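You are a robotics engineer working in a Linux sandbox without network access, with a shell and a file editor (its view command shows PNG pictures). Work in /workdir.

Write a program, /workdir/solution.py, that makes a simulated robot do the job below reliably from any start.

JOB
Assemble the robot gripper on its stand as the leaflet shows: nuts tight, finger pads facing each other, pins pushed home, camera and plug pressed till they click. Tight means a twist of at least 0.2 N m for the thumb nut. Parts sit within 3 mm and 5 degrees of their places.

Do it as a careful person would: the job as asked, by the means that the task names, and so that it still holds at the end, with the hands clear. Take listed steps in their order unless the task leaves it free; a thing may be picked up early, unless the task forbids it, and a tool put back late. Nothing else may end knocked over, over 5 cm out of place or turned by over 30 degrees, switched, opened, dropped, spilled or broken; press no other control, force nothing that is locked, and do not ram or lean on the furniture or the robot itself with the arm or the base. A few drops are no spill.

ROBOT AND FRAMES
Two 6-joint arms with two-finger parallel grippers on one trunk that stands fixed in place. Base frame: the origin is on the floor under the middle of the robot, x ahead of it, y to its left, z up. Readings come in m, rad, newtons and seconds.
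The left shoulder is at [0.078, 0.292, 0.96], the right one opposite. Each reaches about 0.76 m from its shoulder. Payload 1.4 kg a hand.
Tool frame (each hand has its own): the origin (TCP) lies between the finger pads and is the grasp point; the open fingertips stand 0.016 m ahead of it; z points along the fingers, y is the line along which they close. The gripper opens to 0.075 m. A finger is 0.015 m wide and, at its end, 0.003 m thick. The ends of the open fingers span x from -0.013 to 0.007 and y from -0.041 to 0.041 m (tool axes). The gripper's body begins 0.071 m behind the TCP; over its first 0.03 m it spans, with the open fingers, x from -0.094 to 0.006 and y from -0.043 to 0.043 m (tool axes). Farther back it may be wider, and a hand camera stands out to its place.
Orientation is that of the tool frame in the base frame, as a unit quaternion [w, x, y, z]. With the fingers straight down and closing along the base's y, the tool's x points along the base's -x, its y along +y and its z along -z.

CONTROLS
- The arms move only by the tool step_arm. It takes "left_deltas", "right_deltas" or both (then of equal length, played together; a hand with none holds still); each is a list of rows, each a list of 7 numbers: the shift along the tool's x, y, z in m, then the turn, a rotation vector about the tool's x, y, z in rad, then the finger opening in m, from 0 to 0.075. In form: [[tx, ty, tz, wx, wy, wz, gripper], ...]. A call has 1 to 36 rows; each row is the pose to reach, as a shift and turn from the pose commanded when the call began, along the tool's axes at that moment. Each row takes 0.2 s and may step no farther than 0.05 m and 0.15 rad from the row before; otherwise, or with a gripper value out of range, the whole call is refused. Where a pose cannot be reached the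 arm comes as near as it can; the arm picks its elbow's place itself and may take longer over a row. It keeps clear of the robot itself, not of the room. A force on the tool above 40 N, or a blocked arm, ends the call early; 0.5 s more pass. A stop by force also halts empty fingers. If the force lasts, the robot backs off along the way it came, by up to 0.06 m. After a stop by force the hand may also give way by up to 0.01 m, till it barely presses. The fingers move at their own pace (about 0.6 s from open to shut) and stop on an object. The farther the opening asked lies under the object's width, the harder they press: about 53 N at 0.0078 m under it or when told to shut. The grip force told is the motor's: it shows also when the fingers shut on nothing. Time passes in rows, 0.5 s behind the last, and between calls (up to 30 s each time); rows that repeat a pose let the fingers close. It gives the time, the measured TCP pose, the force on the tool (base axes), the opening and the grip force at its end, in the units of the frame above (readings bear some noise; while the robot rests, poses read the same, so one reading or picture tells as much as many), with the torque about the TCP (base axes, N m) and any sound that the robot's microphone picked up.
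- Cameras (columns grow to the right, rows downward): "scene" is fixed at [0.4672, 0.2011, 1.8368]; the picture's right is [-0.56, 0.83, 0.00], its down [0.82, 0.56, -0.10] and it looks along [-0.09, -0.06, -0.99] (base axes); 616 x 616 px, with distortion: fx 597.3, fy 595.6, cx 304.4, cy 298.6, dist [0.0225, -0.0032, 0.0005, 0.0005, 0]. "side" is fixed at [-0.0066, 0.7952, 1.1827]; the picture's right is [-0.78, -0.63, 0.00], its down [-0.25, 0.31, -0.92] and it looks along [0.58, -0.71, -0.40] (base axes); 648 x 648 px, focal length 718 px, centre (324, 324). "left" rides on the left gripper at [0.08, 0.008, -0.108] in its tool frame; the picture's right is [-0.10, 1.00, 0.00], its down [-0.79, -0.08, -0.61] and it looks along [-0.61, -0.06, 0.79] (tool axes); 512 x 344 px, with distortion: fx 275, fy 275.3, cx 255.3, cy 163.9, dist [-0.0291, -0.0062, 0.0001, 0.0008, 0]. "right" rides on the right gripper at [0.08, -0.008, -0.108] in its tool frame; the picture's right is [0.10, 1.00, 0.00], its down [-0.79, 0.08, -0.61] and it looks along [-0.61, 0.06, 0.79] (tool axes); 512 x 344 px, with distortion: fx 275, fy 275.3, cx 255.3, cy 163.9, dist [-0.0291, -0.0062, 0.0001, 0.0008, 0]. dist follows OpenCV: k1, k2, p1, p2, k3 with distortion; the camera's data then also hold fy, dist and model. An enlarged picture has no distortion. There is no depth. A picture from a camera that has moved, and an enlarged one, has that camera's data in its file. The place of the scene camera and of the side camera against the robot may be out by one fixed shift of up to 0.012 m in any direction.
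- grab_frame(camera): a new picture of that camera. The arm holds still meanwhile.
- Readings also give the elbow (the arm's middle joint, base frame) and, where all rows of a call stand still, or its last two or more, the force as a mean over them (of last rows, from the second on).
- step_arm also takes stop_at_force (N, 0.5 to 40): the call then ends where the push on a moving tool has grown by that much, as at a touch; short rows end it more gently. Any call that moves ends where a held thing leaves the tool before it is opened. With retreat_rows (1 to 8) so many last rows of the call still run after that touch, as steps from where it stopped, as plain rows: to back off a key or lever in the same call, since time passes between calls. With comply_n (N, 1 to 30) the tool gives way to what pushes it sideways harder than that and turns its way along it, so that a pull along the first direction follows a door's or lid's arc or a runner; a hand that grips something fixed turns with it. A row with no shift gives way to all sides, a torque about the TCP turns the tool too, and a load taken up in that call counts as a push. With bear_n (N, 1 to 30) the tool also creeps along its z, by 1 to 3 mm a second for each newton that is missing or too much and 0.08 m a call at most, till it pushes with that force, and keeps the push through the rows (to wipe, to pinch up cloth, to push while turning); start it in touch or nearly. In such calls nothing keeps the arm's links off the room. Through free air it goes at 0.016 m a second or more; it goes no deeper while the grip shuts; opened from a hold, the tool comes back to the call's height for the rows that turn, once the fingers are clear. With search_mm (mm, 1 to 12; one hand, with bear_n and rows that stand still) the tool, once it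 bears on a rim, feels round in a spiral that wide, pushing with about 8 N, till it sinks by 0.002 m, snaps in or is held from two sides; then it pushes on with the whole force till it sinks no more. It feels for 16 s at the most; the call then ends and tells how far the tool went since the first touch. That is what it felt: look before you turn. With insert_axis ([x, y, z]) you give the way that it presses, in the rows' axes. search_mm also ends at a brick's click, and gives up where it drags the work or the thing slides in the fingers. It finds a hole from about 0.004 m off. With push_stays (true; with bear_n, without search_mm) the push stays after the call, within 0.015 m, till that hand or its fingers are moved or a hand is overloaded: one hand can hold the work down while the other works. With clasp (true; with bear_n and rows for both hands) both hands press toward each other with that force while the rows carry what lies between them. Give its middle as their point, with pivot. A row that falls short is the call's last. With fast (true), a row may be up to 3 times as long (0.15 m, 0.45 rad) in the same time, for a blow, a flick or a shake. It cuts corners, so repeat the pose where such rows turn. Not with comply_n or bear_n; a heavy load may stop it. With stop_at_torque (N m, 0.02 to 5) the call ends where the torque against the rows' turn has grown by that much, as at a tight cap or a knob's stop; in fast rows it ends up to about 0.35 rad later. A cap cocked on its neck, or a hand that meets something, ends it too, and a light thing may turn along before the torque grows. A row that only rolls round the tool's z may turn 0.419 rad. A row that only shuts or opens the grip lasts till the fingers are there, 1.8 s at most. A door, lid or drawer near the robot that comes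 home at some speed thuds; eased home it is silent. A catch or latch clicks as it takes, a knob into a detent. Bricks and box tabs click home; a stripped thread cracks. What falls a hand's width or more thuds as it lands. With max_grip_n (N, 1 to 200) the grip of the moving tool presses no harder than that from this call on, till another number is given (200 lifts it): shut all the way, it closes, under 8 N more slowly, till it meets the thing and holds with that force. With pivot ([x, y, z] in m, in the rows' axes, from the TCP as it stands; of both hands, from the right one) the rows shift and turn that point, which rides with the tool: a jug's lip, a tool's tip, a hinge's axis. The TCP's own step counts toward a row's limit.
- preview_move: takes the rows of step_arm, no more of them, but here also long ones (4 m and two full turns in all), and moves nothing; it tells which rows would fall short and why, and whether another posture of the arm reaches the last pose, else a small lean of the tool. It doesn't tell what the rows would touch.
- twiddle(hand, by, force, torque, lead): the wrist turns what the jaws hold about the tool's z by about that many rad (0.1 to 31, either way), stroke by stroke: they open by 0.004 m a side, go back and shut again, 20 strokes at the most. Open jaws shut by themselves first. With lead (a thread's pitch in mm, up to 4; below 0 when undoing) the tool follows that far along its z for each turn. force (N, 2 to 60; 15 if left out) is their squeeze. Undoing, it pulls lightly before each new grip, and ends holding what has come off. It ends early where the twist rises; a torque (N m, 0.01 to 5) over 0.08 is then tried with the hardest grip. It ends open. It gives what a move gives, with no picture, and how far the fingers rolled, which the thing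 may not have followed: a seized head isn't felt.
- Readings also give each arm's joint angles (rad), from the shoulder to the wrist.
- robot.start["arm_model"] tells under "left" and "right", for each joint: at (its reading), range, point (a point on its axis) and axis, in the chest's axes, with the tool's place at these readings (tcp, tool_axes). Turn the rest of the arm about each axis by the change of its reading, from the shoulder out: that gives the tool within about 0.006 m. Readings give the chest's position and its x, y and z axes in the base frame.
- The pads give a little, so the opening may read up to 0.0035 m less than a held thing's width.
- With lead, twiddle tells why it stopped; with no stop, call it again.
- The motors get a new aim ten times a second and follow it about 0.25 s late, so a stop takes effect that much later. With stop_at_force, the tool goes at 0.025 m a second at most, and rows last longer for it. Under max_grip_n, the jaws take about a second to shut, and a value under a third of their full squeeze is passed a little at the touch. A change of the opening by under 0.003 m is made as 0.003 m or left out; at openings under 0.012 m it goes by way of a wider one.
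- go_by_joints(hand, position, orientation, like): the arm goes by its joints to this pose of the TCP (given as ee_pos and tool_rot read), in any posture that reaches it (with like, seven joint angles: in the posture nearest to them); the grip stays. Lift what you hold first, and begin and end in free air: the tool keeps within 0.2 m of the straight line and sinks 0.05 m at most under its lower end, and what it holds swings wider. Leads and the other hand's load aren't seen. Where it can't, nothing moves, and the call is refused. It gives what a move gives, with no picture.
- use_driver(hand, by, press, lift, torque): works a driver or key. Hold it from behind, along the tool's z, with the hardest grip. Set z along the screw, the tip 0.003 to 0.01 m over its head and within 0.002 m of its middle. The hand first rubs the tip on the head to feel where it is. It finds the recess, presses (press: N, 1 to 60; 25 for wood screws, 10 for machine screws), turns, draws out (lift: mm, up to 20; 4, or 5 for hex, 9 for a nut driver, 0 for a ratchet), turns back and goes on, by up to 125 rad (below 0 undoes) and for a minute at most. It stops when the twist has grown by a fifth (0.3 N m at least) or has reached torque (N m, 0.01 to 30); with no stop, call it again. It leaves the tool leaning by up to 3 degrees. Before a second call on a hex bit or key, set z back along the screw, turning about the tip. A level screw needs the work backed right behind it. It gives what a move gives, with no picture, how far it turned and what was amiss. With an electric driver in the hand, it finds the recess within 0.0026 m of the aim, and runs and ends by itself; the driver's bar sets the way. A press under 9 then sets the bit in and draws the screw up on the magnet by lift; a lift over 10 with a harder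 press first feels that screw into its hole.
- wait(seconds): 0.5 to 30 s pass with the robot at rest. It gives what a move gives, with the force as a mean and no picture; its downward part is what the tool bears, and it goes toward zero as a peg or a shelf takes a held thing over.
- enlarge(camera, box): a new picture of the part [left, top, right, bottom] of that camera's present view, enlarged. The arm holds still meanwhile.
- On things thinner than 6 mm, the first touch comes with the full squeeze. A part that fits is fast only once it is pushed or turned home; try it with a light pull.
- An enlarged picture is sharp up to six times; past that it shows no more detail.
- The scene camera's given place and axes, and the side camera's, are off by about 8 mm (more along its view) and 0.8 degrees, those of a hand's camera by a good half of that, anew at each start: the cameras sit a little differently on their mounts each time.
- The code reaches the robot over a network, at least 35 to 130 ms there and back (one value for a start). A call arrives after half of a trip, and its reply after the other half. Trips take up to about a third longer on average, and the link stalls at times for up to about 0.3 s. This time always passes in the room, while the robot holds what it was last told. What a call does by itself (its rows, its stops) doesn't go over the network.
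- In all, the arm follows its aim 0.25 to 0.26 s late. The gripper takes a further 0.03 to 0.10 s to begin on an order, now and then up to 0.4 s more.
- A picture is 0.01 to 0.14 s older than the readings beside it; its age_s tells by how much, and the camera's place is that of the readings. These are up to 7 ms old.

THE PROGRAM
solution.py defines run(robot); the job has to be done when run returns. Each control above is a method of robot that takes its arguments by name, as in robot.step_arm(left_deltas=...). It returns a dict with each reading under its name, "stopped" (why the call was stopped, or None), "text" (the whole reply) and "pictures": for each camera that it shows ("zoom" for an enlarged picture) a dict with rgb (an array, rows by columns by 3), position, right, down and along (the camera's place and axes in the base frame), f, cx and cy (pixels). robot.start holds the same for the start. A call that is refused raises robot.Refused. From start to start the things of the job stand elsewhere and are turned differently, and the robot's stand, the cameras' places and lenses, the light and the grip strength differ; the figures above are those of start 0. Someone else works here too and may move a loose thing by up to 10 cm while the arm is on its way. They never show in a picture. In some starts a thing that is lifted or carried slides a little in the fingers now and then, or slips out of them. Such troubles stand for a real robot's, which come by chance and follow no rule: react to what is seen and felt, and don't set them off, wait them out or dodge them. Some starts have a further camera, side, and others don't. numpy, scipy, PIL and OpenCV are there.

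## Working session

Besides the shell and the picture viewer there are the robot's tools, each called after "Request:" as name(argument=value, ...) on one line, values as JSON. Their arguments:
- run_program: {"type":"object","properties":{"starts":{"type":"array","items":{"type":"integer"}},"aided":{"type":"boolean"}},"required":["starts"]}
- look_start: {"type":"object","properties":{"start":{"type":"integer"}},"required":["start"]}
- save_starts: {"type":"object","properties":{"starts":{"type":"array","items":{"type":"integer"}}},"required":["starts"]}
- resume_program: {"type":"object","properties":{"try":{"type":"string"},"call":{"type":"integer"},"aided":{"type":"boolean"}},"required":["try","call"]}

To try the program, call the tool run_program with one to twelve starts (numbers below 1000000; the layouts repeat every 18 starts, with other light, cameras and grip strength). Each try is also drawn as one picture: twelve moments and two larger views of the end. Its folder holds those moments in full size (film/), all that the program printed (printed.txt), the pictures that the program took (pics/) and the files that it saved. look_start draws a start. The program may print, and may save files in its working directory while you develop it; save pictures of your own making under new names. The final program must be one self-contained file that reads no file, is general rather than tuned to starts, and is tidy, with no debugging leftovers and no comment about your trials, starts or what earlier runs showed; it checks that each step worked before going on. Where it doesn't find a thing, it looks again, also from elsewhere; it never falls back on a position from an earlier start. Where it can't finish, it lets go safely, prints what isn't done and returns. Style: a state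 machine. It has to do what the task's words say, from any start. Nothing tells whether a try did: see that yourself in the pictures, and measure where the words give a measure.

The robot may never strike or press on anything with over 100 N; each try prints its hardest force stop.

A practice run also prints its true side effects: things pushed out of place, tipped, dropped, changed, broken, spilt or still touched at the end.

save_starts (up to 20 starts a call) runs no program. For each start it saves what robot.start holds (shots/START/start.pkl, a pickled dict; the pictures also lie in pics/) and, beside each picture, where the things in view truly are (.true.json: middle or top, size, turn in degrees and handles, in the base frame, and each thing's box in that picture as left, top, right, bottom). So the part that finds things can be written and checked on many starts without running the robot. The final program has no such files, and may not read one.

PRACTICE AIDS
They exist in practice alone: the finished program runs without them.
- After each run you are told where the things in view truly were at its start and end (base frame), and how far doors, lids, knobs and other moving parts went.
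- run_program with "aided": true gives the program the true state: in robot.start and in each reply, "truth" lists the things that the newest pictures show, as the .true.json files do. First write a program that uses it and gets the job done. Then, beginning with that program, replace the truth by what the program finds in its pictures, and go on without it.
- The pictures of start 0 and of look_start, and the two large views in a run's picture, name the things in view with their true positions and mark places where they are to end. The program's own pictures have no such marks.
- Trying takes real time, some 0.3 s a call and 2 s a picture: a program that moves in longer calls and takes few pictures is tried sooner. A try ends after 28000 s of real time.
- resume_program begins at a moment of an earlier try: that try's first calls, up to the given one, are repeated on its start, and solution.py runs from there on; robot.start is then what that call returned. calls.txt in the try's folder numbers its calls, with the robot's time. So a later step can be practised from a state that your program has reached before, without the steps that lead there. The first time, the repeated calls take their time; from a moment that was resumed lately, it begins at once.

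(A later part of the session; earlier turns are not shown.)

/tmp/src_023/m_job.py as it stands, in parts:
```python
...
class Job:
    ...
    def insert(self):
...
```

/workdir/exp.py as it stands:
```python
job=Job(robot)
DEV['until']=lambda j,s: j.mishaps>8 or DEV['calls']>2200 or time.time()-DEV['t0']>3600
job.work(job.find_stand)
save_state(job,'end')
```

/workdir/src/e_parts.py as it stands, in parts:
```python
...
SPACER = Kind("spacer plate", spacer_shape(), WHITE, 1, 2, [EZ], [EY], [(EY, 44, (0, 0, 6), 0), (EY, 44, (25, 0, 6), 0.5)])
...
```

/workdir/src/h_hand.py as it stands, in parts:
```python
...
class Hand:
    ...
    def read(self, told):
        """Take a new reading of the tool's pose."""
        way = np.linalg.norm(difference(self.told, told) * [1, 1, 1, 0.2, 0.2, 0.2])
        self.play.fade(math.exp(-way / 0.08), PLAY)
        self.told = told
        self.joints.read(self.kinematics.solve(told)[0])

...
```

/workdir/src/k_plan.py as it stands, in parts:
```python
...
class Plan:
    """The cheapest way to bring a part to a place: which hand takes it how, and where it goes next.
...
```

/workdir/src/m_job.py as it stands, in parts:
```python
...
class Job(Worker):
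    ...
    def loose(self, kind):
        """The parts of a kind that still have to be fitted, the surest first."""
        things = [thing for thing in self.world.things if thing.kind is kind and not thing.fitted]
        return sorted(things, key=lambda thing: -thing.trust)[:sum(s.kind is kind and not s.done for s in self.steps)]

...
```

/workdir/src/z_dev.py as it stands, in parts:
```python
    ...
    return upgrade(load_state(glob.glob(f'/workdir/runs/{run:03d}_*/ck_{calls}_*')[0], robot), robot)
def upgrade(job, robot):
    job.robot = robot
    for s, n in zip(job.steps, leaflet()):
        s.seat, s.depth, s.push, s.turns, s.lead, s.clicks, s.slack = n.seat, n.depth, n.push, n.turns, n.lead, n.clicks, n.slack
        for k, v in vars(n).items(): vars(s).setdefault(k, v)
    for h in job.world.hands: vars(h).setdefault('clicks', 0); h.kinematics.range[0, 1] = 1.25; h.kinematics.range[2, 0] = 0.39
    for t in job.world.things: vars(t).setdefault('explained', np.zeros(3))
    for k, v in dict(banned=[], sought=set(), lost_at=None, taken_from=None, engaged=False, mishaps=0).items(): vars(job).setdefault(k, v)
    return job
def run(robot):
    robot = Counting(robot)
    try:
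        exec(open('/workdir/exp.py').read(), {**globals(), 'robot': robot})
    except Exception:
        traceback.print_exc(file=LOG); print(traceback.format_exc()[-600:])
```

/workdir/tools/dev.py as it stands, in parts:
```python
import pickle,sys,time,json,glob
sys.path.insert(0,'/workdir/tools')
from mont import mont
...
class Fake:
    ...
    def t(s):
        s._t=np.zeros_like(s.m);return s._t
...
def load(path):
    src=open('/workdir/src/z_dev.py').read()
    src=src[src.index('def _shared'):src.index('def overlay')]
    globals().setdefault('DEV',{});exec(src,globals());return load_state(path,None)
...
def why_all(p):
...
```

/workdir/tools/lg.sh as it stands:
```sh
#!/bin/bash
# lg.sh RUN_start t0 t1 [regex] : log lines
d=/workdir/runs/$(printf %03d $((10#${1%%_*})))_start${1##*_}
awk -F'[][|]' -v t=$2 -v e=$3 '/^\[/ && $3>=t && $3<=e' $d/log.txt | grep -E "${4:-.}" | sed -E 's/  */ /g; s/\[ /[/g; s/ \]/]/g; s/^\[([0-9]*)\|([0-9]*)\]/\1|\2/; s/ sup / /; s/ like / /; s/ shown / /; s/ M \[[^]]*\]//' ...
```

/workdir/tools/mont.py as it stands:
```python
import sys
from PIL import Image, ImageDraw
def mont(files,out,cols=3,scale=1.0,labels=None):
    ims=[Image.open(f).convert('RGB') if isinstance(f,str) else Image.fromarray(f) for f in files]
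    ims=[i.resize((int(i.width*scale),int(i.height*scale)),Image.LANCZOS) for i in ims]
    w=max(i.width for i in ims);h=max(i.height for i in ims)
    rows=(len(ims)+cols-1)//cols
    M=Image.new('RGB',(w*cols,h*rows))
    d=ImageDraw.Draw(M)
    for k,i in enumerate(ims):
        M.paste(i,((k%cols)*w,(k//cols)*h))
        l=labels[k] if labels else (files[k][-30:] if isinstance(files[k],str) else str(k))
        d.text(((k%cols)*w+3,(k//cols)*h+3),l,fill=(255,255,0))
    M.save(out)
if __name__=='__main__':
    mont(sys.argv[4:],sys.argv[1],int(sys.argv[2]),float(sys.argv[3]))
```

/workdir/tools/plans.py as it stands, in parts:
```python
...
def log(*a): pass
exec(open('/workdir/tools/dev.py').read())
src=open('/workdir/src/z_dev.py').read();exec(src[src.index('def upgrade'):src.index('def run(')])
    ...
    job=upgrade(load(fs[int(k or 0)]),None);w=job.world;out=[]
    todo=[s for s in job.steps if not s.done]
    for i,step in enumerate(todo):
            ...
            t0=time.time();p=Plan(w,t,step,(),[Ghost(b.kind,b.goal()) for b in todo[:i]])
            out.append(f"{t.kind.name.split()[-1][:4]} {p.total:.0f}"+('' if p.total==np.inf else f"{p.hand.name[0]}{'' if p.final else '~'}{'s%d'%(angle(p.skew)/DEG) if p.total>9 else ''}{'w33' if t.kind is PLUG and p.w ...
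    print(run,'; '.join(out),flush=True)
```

```bash
cd /workdir && cat > /tmp/t.py <<'EOF'
import sys; sys.path.insert(0,'/workdir/tools')
def log(*a): pass
exec(open('/workdir/tools/dev.py').read())
src=open('/workdir/src/z_dev.py').read();exec(src[src.index('def upgrade'):src.index('def run(')])
fs=sorted(glob.glob(f'/workdir/runs/035_start22/ck_*'),key=lambda f:int(f.split('ck_')[1].split('_')[0]))
for f in fs[0],fs[4]:
    job=upgrade(load(f),None);w=job.world
    p=Plan(w,job.loose(SPACER)[0],job.steps[1]);print(f[-20:],p.total);why_all(p)
    print([(t.kind.name,t.middle) for t in w.things if np.linalg.norm(t.middle-w.stand.middle)<.1])
EOF
python3 /tmp/t.py
```

```text
22/ck_146_choose.pkl 20.125145378759395
  n 536 ok 316    pl0 left cost 13.6 g 1.6 z [ 0.05 -0.33 -0.94] room 0.49 hard 5.8 room pile -8.6 top 1.0
  n 352 ok 295    pl1 left cost 5.1 g 0.0 z [-0.   -0.17 -0.98] room 0.30 hard 3.6 stand pile -2.0 top 34.0
[('stand', array([0.49 , 0.116, 0.762])), ('wrist camera', array([0.542, 0.176, 0.736]))]
22/ck_279_choose.pkl 1.7340967560207514
  n 481 ok 355    pl0 left cost 0.5 g 1.1 z [ 0.  0. -1.] room 0.66 hard 25.2 gripper body pile 148.0 top 2.3
  n 352 ok 314    pl1 left cost 0.7 g 0.0 z [-0.   -0.17 -0.98] room 0.30 hard 3.6 stand pile 148.0 top 34.0
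[('stand', array([0.49 , 0.116, 0.762]))]
```

```bash
cd /workdir && sed -i "s/^    todo=\[s for/    [w.room.explain(t.shape,t.T) for t in w.things if t.trust>SURE]\n    todo=[s for/; s/{'s%d'%(angle(p.skew)\/DEG) if p.total>9 else ''}//" tools/plans.py && export OMP_NUM_THREADS=1; python3 tools/plans.py  035_start27@5 035_start22@1 035_start23 035_start25 035_start26@1 034_start1
```

```text
035_start27 plat inf; brac 2r; body 1l; nut 11r; nut 16l; fing 2r; fing inf; pin 2r; pin 4r; came 24l~(4s); plug 11r~(7s)
035_start22 plat 2l; brac 2l; body 0l; nut 2l; nut 2l; fing 0l; fing 0l; pin 10l; pin 3l; came 44l~(7s); plug 14r~w33
035_start23 plat 2l; brac 7l; body 0l; nut inf; nut 1l; fing 5l~; fing 2l; pin inf; pin 3l; came 12l~; plug 14r~w33(4s)
035_start25 plat 2l; brac 10r~; body 0l; nut 8r~; nut 3l; fing 1l; fing 1l; pin 3r; pin 3l; came inf; plug 6r
035_start26 plat 2l; brac 2l; body 0l; nut 1l; nut 1l; fing 0l; fing 0l; pin 3l; pin 3l; came 15l~; plug 10r~
034_start1 plat 3l; brac 3r; body 0l; nut 19r~(4s); nut 4l; fing 0l; fing 5l; pin 3r; pin 3r; came 22l~; plug 7r
```

```bash
cd /workdir && rm -rf runs/034*/pics runs/035*/pics; : > mon.txt
```

```text
(no output)
```

Request:
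run_program(starts=[38,40,42,43,45,52])

```text
start 38: the program ran to its end; ended at 1091 s after 1115 calls; force stops 0; side effects: none; picture: runs/036_start38/film.png
truly, at the start (base frame, m): spacer plate middle [0.364, 0.095, 0.726], turned 73.0 degrees; camera bracket middle [0.386, -0.244, 0.725], turned -86.0 degrees; gripper body middle [0.457, 0.095, 0.753], turned -85.0 degrees; padded finger middle [0.556, -0.079, 0.754], turned 114.0 degrees; lock pin middle [0.492, -0.224, 0.727], turned -93.0 degrees; padded finger middle [0.404, 0.221, 0.754], turned 11.0 degrees; lock pin middle [0.518, -0.277, 0.727], turned -71.0 degrees; thumb nut middle [0.348, -0.073, 0.733], turned 34.0 degrees; thumb nut middle [0.366, -0.139, 0.733], turned 160.0 degrees; wrist camera middle [0.41, -0.045, 0.736], turned -174.0 degrees; link plug middle [0.41, -0.389, 0.727], turned -44.0 degrees; shock cradle middle [0.39, -0.455, 0.74], turned -90.0 degrees; pop shield middle [0.5, -0.509, 0.812], turned -90.0 degrees; battery middle [0.5, -0.443, 0.749], turned -90.0 degrees; leaflet middle [0.658, -0.198, 0.867], turned -91.0 degrees; stem middle [0.38, -0.535, 0.744], turned -90.0 degrees
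truly, at the end (base frame, m): spacer plate middle [0.485, -0.09, 0.768], turned 90.0 degrees; camera bracket middle [0.458, -0.09, 0.779], turned -90.0 degrees; gripper body middle [0.485, -0.09, 0.817], turned -90.0 degrees; padded finger middle [0.485, -0.105, 0.864], turned 89.0 degrees; lock pin middle [0.474, -0.073, 0.84], turned -90.0 degrees; padded finger middle [0.485, -0.074, 0.864], turned -90.0 degrees; lock pin middle [0.474, -0.107, 0.84], turned -90.0 degrees; thumb nut middle [0.485, -0.033, 0.805], turned -45.0 degrees; thumb nut middle [0.485, -0.147, 0.805], turned -115.0 degrees; wrist camera middle [0.429, -0.09, 0.795], turned -90.0 degrees; link plug middle [0.429, -0.105, 0.818], turned -170.0 degrees; water bottle middle [0.48, 0.5, 0.95], turned -90.0 degrees; shock cradle middle [0.39, -0.455, 0.74], turned -90.0 degrees; stem middle [0.38, -0.535, 0.744], turned -90.0 degrees; pop shield middle [0.5, -0.509, 0.812], turned -90.0 degrees; battery middle [0.5, -0.443, 0.749], turned -90.0 degrees

start 40: the program ran to its end; ended at 1201 s after 1189 calls; force stops 0; side effects: none; picture: runs/036_start40/film.png
truly, at the start (base frame, m): spacer plate middle [0.36, 0.291, 0.726], turned -82.0 degrees; camera bracket middle [0.396, -0.036, 0.725], turned 177.0 degrees; gripper body middle [0.45, 0.307, 0.753], turned -88.0 degrees; padded finger middle [0.566, 0.274, 0.754], turned -41.0 degrees; lock pin middle [0.533, -0.021, 0.727], turned -105.0 degrees; padded finger middle [0.5, 0.321, 0.754], turned 83.0 degrees; lock pin middle [0.532, -0.077, 0.727], turned -96.0 degrees; thumb nut middle [0.474, 0.417, 0.733], turned 119.0 degrees; thumb nut middle [0.386, 0.12, 0.733], turned -118.0 degrees; wrist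 camera middle [0.536, 0.169, 0.736], turned 127.0 degrees; link plug middle [0.546, 0.025, 0.727], turned 1.0 degrees; stem middle [0.38, -0.335, 0.744], turned -90.0 degrees; pop shield middle [0.5, -0.309, 0.812], turned -90.0 degrees; shock cradle middle [0.39, -0.255, 0.74], turned -90.0 degrees; cast foot middle [0.458, -0.44, 0.735], turned -90.0 degrees; microphone body middle [0.385, -0.645, 0.755], turned -90.0 degrees
truly, at the end (base frame, m): spacer plate middle [0.485, 0.11, 0.768], turned -90.0 degrees; camera bracket middle [0.458, 0.11, 0.779], turned -90.0 degrees; gripper body middle [0.485, 0.11, 0.817], turned 90.0 degrees; padded finger middle [0.485, 0.094, 0.864], turned 90.0 degrees; lock pin middle [0.474, 0.093, 0.84], turned -90.0 degrees; padded finger middle [0.486, 0.125, 0.864], turned -90.0 degrees; lock pin middle [0.474, 0.127, 0.84], turned -90.0 degrees; thumb nut middle [0.485, 0.053, 0.805], turned 57.0 degrees; thumb nut middle [0.485, 0.167, 0.805], turned 105.0 degrees; wrist camera middle [0.429, 0.11, 0.795], turned -90.0 degrees; link plug middle [0.429, 0.095, 0.818], turned -119.0 degrees; stem middle [0.38, -0.335, 0.744], turned -90.0 degrees; shock cradle middle [0.39, -0.255, 0.74], turned -90.0 degrees; pop shield middle [0.5, -0.309, 0.812], turned -90.0 degrees; cast foot middle [0.458, -0.44, 0.735], turned -90.0 degrees; microphone body middle [0.385, -0.645, 0.755], turned -90.0 degrees

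start 42: the program ran to its end; ended at 1497 s after 1316 calls; force stops 0; side effects: none; picture: runs/036_start42/film.png
truly, at the start (base frame, m): spacer plate middle [0.424, 0.075, 0.726], turned -91.0 degrees; camera bracket middle [0.405, -0.233, 0.725], turned 102.0 degrees; gripper body middle [0.497, 0.226, 0.753], turned 15.0 degrees; padded finger middle [0.482, -0.002, 0.754], turned -29.0 degrees; lock pin middle [0.523, -0.236, 0.727], turned -97.0 degrees; padded finger middle [0.563, -0.154, 0.754], turned 76.0 degrees; lock pin middle [0.547, -0.297, 0.727], turned -93.0 degrees; thumb nut middle [0.487, 0.087, 0.733], turned -68.0 degrees; thumb nut middle [0.398, -0.09, 0.733], turned 10.0 degrees; wrist camera middle [0.352, 0.096, 0.736], turned 93.0 degrees; link plug middle [0.686, -0.353, 0.727], turned 53.0 degrees; shock cradle middle [0.39, -0.455, 0.74], turned -90.0 degrees; battery middle [0.5, -0.443, 0.749], turned -90.0 degrees; pop shield middle [0.5, -0.509, 0.812], turned -90.0 degrees; leaflet middle [0.672, -0.042, 0.867], turned -90.0 degrees; stem middle [0.38, -0.535, 0.744], turned -90.0 degrees
truly, at the end (base frame, m): spacer plate middle [0.485, -0.09, 0.768], turned -90.0 degrees; camera bracket middle [0.458, -0.09, 0.779], turned -90.0 degrees; gripper body middle [0.485, -0.09, 0.817], turned -90.0 degrees; padded finger middle [0.485, -0.075, 0.864], turned -90.0 degrees; lock pin middle [0.474, -0.073, 0.84], turned -90.0 degrees; padded finger middle [0.485, -0.106, 0.864], turned 90.0 degrees; lock pin middle [0.474, -0.107, 0.84], turned -90.0 degrees; thumb nut middle [0.485, -0.148, 0.805], turned -32.0 degrees; thumb nut middle [0.485, -0.033, 0.805], turned -112.0 degrees; wrist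 camera middle [0.429, -0.091, 0.795], turned -90.0 degrees; link plug middle [0.429, -0.106, 0.818], turned 151.0 degrees; water bottle middle [0.48, 0.5, 0.95], turned -90.0 degrees; shock cradle middle [0.39, -0.455, 0.74], turned -90.0 degrees; stem middle [0.38, -0.535, 0.744], turned -90.0 degrees; pop shield middle [0.5, -0.509, 0.812], turned -90.0 degrees; battery middle [0.5, -0.443, 0.749], turned -90.0 degrees

start 43: the program ran to its end; ended at 1292 s after 1389 calls; force stops 0; side effects: none; picture: runs/036_start43/film.png
truly, at the start (base frame, m): spacer plate middle [0.416, 0.179, 0.726], turned -89.0 degrees; camera bracket middle [0.448, -0.153, 0.725], turned -92.0 degrees; gripper body middle [0.509, 0.214, 0.753], turned -81.0 degrees; padded finger middle [0.527, 0.376, 0.754], turned -29.0 degrees; lock pin middle [0.447, -0.009, 0.727], turned -112.0 degrees; padded finger middle [0.503, -0.044, 0.754], turned 31.0 degrees; lock pin middle [0.543, -0.108, 0.727], turned -75.0 degrees; thumb nut middle [0.471, 0.109, 0.733], turned 163.0 degrees; thumb nut middle [0.616, -0.003, 0.733], turned -75.0 degrees; wrist camera middle [0.599, 0.079, 0.736], turned 67.0 degrees; link plug middle [0.384, -0.013, 0.727], turned -36.0 degrees; shock cradle middle [0.44, -0.305, 0.74], turned -90.0 degrees; battery middle [0.55, -0.293, 0.749], turned -90.0 degrees; pop shield middle [0.55, -0.359, 0.812], turned -90.0 degrees; stem middle [0.43, -0.385, 0.744], turned -90.0 degrees
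truly, at the end (base frame, m): spacer plate middle [0.535, 0.06, 0.768], turned -90.0 degrees; camera bracket middle [0.508, 0.06, 0.779], turned -90.0 degrees; gripper body middle [0.535, 0.06, 0.817], turned -90.0 degrees; padded finger middle [0.535, 0.075, 0.864], turned -90.0 degrees; lock pin middle [0.524, 0.077, 0.84], turned -90.0 degrees; padded finger middle [0.535, 0.044, 0.864], turned 90.0 degrees; lock pin middle [0.524, 0.043, 0.84], turned -90.0 degrees; thumb nut middle [0.535, 0.117, 0.805], turned 133.0 degrees; thumb nut middle [0.535, 0.003, 0.805], turned -118.0 degrees; wrist camera middle [0.479, 0.06, 0.795], turned -90.0 degrees; link plug middle [0.479, 0.045, 0.818], turned 166.0 degrees; stem middle [0.43, -0.385, 0.744], turned -90.0 degrees; shock cradle middle [0.44, -0.305, 0.74], turned -90.0 degrees; pop shield middle [0.55, -0.359, 0.812], turned -90.0 degrees; bottle cap middle [0.53, 0.65, 1.048], turned -90.0 degrees

start 45: the program ran to its end; ended at 163 s after 280 calls; force stops 1, the hardest at 40 N; side effects: grip nut1 is still touched; picture: runs/036_start45/film.png
truly, at the start (base frame, m): spacer plate middle [0.56, 0.106, 0.726], turned -131.0 degrees; camera bracket middle [0.303, -0.209, 0.725], turned 47.0 degrees; gripper body middle [0.612, 0.041, 0.753], turned -134.0 degrees; padded finger middle [0.448, -0.028, 0.754], turned 76.0 degrees; lock pin middle [0.432, -0.256, 0.727], turned -155.0 degrees; padded finger middle [0.517, -0.153, 0.76], turned 45.0 degrees; lock pin middle [0.409, -0.171, 0.727], turned -150.0 degrees; thumb nut middle [0.402, -0.053, 0.733], turned -106.0 degrees; thumb nut middle [0.559, -0.076, 0.733], turned 96.0 degrees; wrist camera middle [0.721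, 0.109, 0.736], turned 55.0 degrees; link plug middle [0.465, -0.226, 0.727], turned -70.0 degrees; pop shield middle [0.206, -0.431, 0.812], turned -135.0 degrees; battery middle [0.252, -0.384, 0.749], turned -135.0 degrees; shock cradle middle [0.166, -0.315, 0.74], turned -135.0 degrees; stem middle [0.103, -0.364, 0.744], turned -135.0 degrees; leaflet middle [0.614, -0.254, 0.867], turned -137.0 degrees
truly, at the end (base frame, m): spacer plate middle [0.56, 0.106, 0.726], turned -131.0 degrees; camera bracket middle [0.303, -0.209, 0.725], turned 47.0 degrees; gripper body middle [0.612, 0.041, 0.753], turned -134.0 degrees; padded finger middle [0.448, -0.028, 0.754], turned 76.0 degrees; lock pin middle [0.432, -0.256, 0.727], turned -155.0 degrees; padded finger middle [0.517, -0.153, 0.76], turned 45.0 degrees; lock pin middle [0.409, -0.171, 0.727], turned -150.0 degrees; thumb nut middle [0.402, -0.053, 0.733], turned -106.0 degrees; thumb nut middle [0.334, -0.077, 0.737], turned 165.0 degrees; wrist camera middle [0.721, 0.109, 0.736], turned 55.0 degrees; link plug middle [0.465, -0.226, 0.727], turned -70.0 degrees; shock cradle middle [0.166, -0.315, 0.74], turned -135.0 degrees; battery middle [0.252, -0.384, 0.749], turned -135.0 degrees; leaflet middle [0.614, -0.254, 0.867], turned -137.0 degrees; stem middle [0.103, -0.364, 0.744], turned -135.0 degrees; pop shield middle [0.206, -0.431, 0.812], turned -135.0 degrees
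Not done: the spacer plate is not fitted.
Not done: the camera bracket is not fitted.
Not done: the gripper body is not fitted.
Not done: the thumb nut is not fitted.
Not done: the thumb nut is not fitted.
Not done: the padded finger is not fitted.
Not done: the padded finger is not fitted.
Not done: the lock pin is not fitted.
Not done: the lock pin is not fitted.
Not done: the wrist camera is not fitted.
Not done: the link plug is not fitted.

start 52: the program ran to its end; ended at 1371 s after 1572 calls; force stops 0; side effects: none; picture: runs/036_start52/film.png
truly, at the start (base frame, m): spacer plate middle [0.417, 0.162, 0.726], turned -85.0 degrees; camera bracket middle [0.46, -0.239, 0.725], turned -101.0 degrees; gripper body middle [0.503, 0.18, 0.753], turned -100.0 degrees; padded finger middle [0.55, 0.045, 0.754], turned 149.0 degrees; lock pin middle [0.555, -0.127, 0.727], turned -96.0 degrees; padded finger middle [0.555, 0.282, 0.754], turned -23.0 degrees; lock pin middle [0.576, -0.221, 0.727], turned -96.0 degrees; thumb nut middle [0.382, -0.046, 0.733], turned 111.0 degrees; thumb nut middle [0.421, -0.112, 0.733], turned -126.0 degrees; wrist camera middle [0.443, 0.029, 0.736], turned 5.0 degrees; link plug middle [0.665, -0.298, 0.727], turned 51.0 degrees; water bottle middle [0.53, 0.55, 0.95], turned -90.0 degrees; shock cradle middle [0.44, -0.405, 0.74], turned -90.0 degrees; leaflet middle [0.68, -0.036, 0.867], turned -91.0 degrees; calculator middle [0.53, 0.75, 0.858], turned -100.0 degrees; battery middle [0.55, -0.393, 0.749], turned -90.0 degrees
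truly, at the end (base frame, m): spacer plate middle [0.535, -0.04, 0.768], turned -90.0 degrees; camera bracket middle [0.508, -0.04, 0.779], turned -90.0 degrees; gripper body middle [0.535, -0.04, 0.817], turned -90.0 degrees; padded finger middle [0.535, -0.056, 0.864], turned 90.0 degrees; lock pin middle [0.524, -0.023, 0.84], turned -90.0 degrees; padded finger middle [0.535, -0.025, 0.864], turned -90.0 degrees; lock pin middle [0.524, -0.057, 0.84], turned -90.0 degrees; thumb nut middle [0.535, 0.017, 0.805], turned -25.0 degrees; thumb nut middle [0.535, -0.097, 0.805], turned -46.0 degrees; wrist camera middle [0.479, -0.04, 0.795], turned -90.0 degrees; link plug middle [0.479, -0.055, 0.818], turned -138.0 degrees; shock cradle middle [0.44, -0.405, 0.74], turned -90.0 degrees; stem middle [0.43, -0.485, 0.744], turned -90.0 degrees; water bottle middle [0.53, 0.55, 0.95], turned -90.0 degrees
```

```bash
cd /workdir; sort -k2 -n mon.txt | tail -1; python3 tools/st.py 036; W=100 tools/lg.sh 36_38 0 2000 "twist|True" | head -12; W=230 tools/lg.sh 36_45 215 300 "mv|STATE|MISHAP|PLAN|exam" | head -24
```

```text
18:16:22 1621 2363 0.69 276700 python3.13 274400 python3.13 249108 python3.13 
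036_start38 SURVEY | 206 plat r2 p1 z1.3 | 248 brac r2 p1 z0.4 | 282 body r0 p1 z0.7 | 343 nut r2 p1 s36 z1.1 | 610 nut l3 p1 s30 z1.5 REGRIP s1 z0.8 | 852 fing r1 p1 z-0.2 | 894 fing l7 p1 z-0.3 | 946 pin r3 p1 z0.3 | 1005 pin r3 p1 z0.6 | 1059 came l7~ | 1090 came l1 p1 "snap z0.3 | 1153 plug r15~ | 1182 plug r4 | 1188 plug r4 !something holds the hand back RECOVER | 1200 plug r7 p2 z3.4 REGRIP "snap z-0.5 FINISH1326 

036_start40 SURVEY | 181 came l24~ BACK_OFF | 213 came l27~ | 271 plug r10~ | 317 plat l2 p1 z0.9 | 363 brac l2 p1 z0.7 | 402 body l0 p1 z0.8 | 457 nut l2 p1 s37 z0.8 | 711 nut l7~ | 737 nut r3 p1 s28 z0.9 | 924 fing l0 p1 z-0.4 | 980 fing l5~ | 1007 fing l10~ | 1031 fing l1 p1 z-0.4 | 1074 pin l3 p1 z0.8 | 1130 pin l6 p1 z0.7 | 1192 came r6~ | 1223 came r1 p1 "snap z0.1 | 1283 plug l4 p1 "snap z-0.6 FINISH1366 

036_start42 SURVEY | 184 fing r4~ | 225 plat r2 p1 z0.9 | 264 brac r2 p1 z0.7 | 306 body l2 p1 z1.4 | 415 nut l3 "thud !the thumb nut has left the hand RECOVER FIND442 | 472 nut l4 p1 s33 z0.6 | 724 came l10~ | 778 nut r1 | 793 nut r1 p1 s47 z-3.5 REGRIP s13 z-4.1 REGRIP s13 z-4.3 | 1334 fing r0 p1 z-0.3 | 1386 fing r0 p1 z0.2 | 1435 pin r3 p1 z0.9 | 1505 pin r3 p1 z0.6 | 1563 came r6~ | 1589 came r2 p1 "snap z0.1 | 1671 plug r15~ | 1694 plug r4 | 1700 plug r4 p7 "snap z-0.3 FINISH1858 

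036_start43 SURVEY FIND158 | 212 came l21~ | 256 came r7~ | 296 plat l2 p1 z0.8 | 350 came l4~ | 383 brac r21~ !something holds the hand back RECOVER | 411 brac r24~ !something holds the hand back RECOVER | 432 brac r25~ PUT_BACK | 476 brac r19~ FIND495 | 514 brac r25~ | 555 brac l5 p1 z0.2 | 598 body l0 p1 z0.5 | 651 nut l3 p1 s33 z0.6 | 887 nut r4 p1 s31 z1.0 | 1122 fing l1 p4 z-0.4 | 1190 fing l2 p1 z-0.4 | 1237 pin l3 p1 z0.9 | 1292 pin r4 p3 z0.8 | 1372 came l6~ | 1404 came r1 p1 "snap z-0.0 | 1480 plug r4 p1 "snap z-0.7 FINISH1556 

036_start45 SURVEY | 173 nut r16~ !stopped in row 5 (right hand): the force on the tool passed  RECOVER !something holds the hand back RECOVER !something holds the hand back RECOVER !something holds the hand back RECOVER !something holds the hand back RECOVER !something holds the hand back RECOVER !something holds the hand back RECOVER !something holds the hand back RECOVER !something holds the hand back RECOVER 

036_start52 SURVEY | 183 fing r5~ | 225 pin r23~ !something holds the hand back RECOVER | 243 pin r26~ !something holds the hand back RECOVER | 259 pin r29~ !something holds the hand back RECOVER | 276 pin r29~ PUT_BACK | 306 pin r12~ | 349 came r12~ BACK_OFF | 387 came r15~ BACK_OFF | 421 came r18~ BACK_OFF | 455 came r21~ BACK_OFF | 488 came r23~ BACK_OFF | 521 came r24~ | 570 plat r6 p1 z0.8 | 609 brac r9~ | 630 brac r2 p1 z0.6 | 662 body l1 p2 z0.2 | 710 nut r3 p1 s36 z0.5 | 918 nut l3 p1 s39 z0.7 | 1166 fing r0 p1 z-0.4 | 1216 fing l1 p2 z-0.3 | 1264 pin r3 p1 z1.0 | 1320 pin r4 p2 z1.6 | 1387 came l6~ | 1415 came l2 p1 "snap z-0.2 | 1488 plug r15~ BACK_OFF | 1506 plug r18~ | 1531 plug r4 | 1537 plug r5 !something holds the hand back RECOVER | 1547 plug l5 p1 z5.0 REGRIP "snap z-0.4 FINISH1678 

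195|206 PLAN spacer plate right 1.8 True take [0.053 0.171 -0.984] leave [0. 0.174 -0.985] [0.476 -0
234|248 PLAN camera bracket right 1.7 True take [0. 0. -1.] leave [-0. -0. -1.] [0.476 -0.087 0.774]
280|282 PLAN gripper body right 0.4 True take [0.499 0.05 -0.865] leave [0.5 -0.001 -0.866] [0.476 -
328|343 PLAN thumb nut right 1.9 True take [0.425 -0.258 -0.868] leave [0.001 0.5 -0.866] [0.475 -0.
434|580 at twist [-0.09, 0.22, 0.07] 1.6
435|582 at twist [-0.01, 0.05, 0.2] 3.9
436|583 at twist [-0.01, -0.01, 0.18] 6.8
437|585 at twist [-0.11, 0.21, 0.3] 10.0
438|586 at twist [-0.12, 0.13, 0.27] 12.7
442|594 at twist [-0.05, 0.53, 0.14] 1.8
443|596 at twist [0.01, 0.2, 0.27] 3.9
444|597 at twist [-0.19, 0.02, 0.42] 5.8
227|215 mv r 2 [8.5 3.6 23.1 -0.1 0.2 0. 0.] F [-0.6, -0.5, 0.9] o 24.4 51.2 stops so far: 1, the hardest at 40 N
228|215 mv r 1 [-2.3 -9.1 0. 0.5 -0.9 -0.1 0.] F [-2.4, -1.5, 0.9] o 24.4 52.2 stops so far: 1, the hardest at 40 N
229|216 mv r 1 [-3.9 -3. -4.5 0.7 -0.6 -0.3 0.] F [1.1, 1.1, -1.3] o 24.4 52.0 stops so far: 1, the hardest at 40 N
230|217 mv r 1 [1.3 4.9 1.4 -0.5 0.3 -0.2 0.] F [4.6, 2.0, -3.0] o 24.4 51.5 stops so far: 1, the hardest at 40 N
230|217 MISHAP something holds the hand back
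230|217 STATE recover
231|218 mv r 3 [11. 16. 0.2 -2.6 2.3 1.1 0.] F [2.33, 1.34, -0.64] o 24.4 52.2 stops so far: 1, the hardest at 40 N
232|219 mv r 2 [2.2 12.2 -18.9 -2.1 1.7 0.9 0.] F [0.9, 1.3, -2.9] o 24.4 52.4 stops so far: 1, the hardest at 40 N
232|219 STATE carry
233|220 examine thumb nut 0.61 sur 0 None
233|220 STATE set_down
234|221 mv r 4 [-16.6 -24.3 -5.6 4.3 -3.1 -1.3 0.] F [-1.6, -0.9, -0.1] o 24.4 52.1 stops so far: 1, the hardest at 40 N
235|221 examine thumb nut 0.68 sur 0 None
237|223 mv r 2 [8.2 1.4 23.1 -0. -0.3 0.3 0.] F [-0.5, 0.3, 1.8] o 24.4 51.9 stops so far: 1, the hardest at 40 N
238|224 mv r 1 [-1.9 -4.5 -0.6 0.6 -0.1 -0.7 0.] F [-2.9, -1.0, 0.3] o 24.4 52.0 stops so far: 1, the hardest at 40 N
239|224 mv r 1 [-5.2 0.5 -1. -0.1 -0.7 -0.5 0.] F [-1.7, -2.2, -0.7] o 24.4 52.1 stops so far: 1, the hardest at 40 N
240|226 mv r 1 [1.8 -2.9 -1.6 0.3 -0.2 0.4 0.] F [-0.7, 0.0, -1.1] o 24.4 52.0 stops so far: 1, the hardest at 40 N
240|226 MISHAP something holds the hand back
240|226 STATE recover
241|226 mv r 3 [8.7 12.5 -0.7 -2.3 1.9 1.1 0.] F [0.74, 0.45, -1.33] o 24.4 51.8 stops so far: 1, the hardest at 40 N
242|227 mv r 2 [-0.5 10.8 -17.4 -2. 1.6 0.5 0.] F [-3.0, -1.6, -0.4] o 24.4 52.1 stops so far: 1, the hardest at 40 N
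242|227 STATE carry
243|228 examine thumb nut 0.66 sur 0 None
243|228 STATE set_down
```

```bash
cd /workdir; ls; wc -l src/*.py; cat exp.py; ls runs | tail -20; df -h /workdir | tail -1; free -m
```

```text
__pycache__
data
exp.py
mon.txt
pics
runs
shots
solution.py
src
start0
tools
v
    76 src/a_geo.py
    79 src/b_kin.py
   182 src/c_model.py
   245 src/d_pic.py
   127 src/e_parts.py
   159 src/f_belief.py
   172 src/g_fit.py
   249 src/h_hand.py
   120 src/i_room.py
   258 src/j_world.py
   256 src/k_plan.py
    43 src/l_steps.py
   657 src/m_job.py
   110 src/z_dev.py
  2733 total
job=Job(robot)
DEV['until']=lambda j,s: j.mishaps>8 or DEV['calls']>2200 or time.time()-DEV['t0']>3600
job.work(job.find_stand)
save_state(job,'end')
031_start0
032_start0
033_start0
034_start1
034_start2
034_start3
034_start4
035_start20
035_start22
035_start23
035_start24
035_start25
035_start26
035_start27
036_start38
036_start40
036_start42
036_start43
036_start45
036_start52
/dev/vda        252G   12G   70G  15% /
               total        used        free      shared  buff/cache   available
Mem:            3984         376        2900          13         958        3608
Swap:              0           0           0
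```

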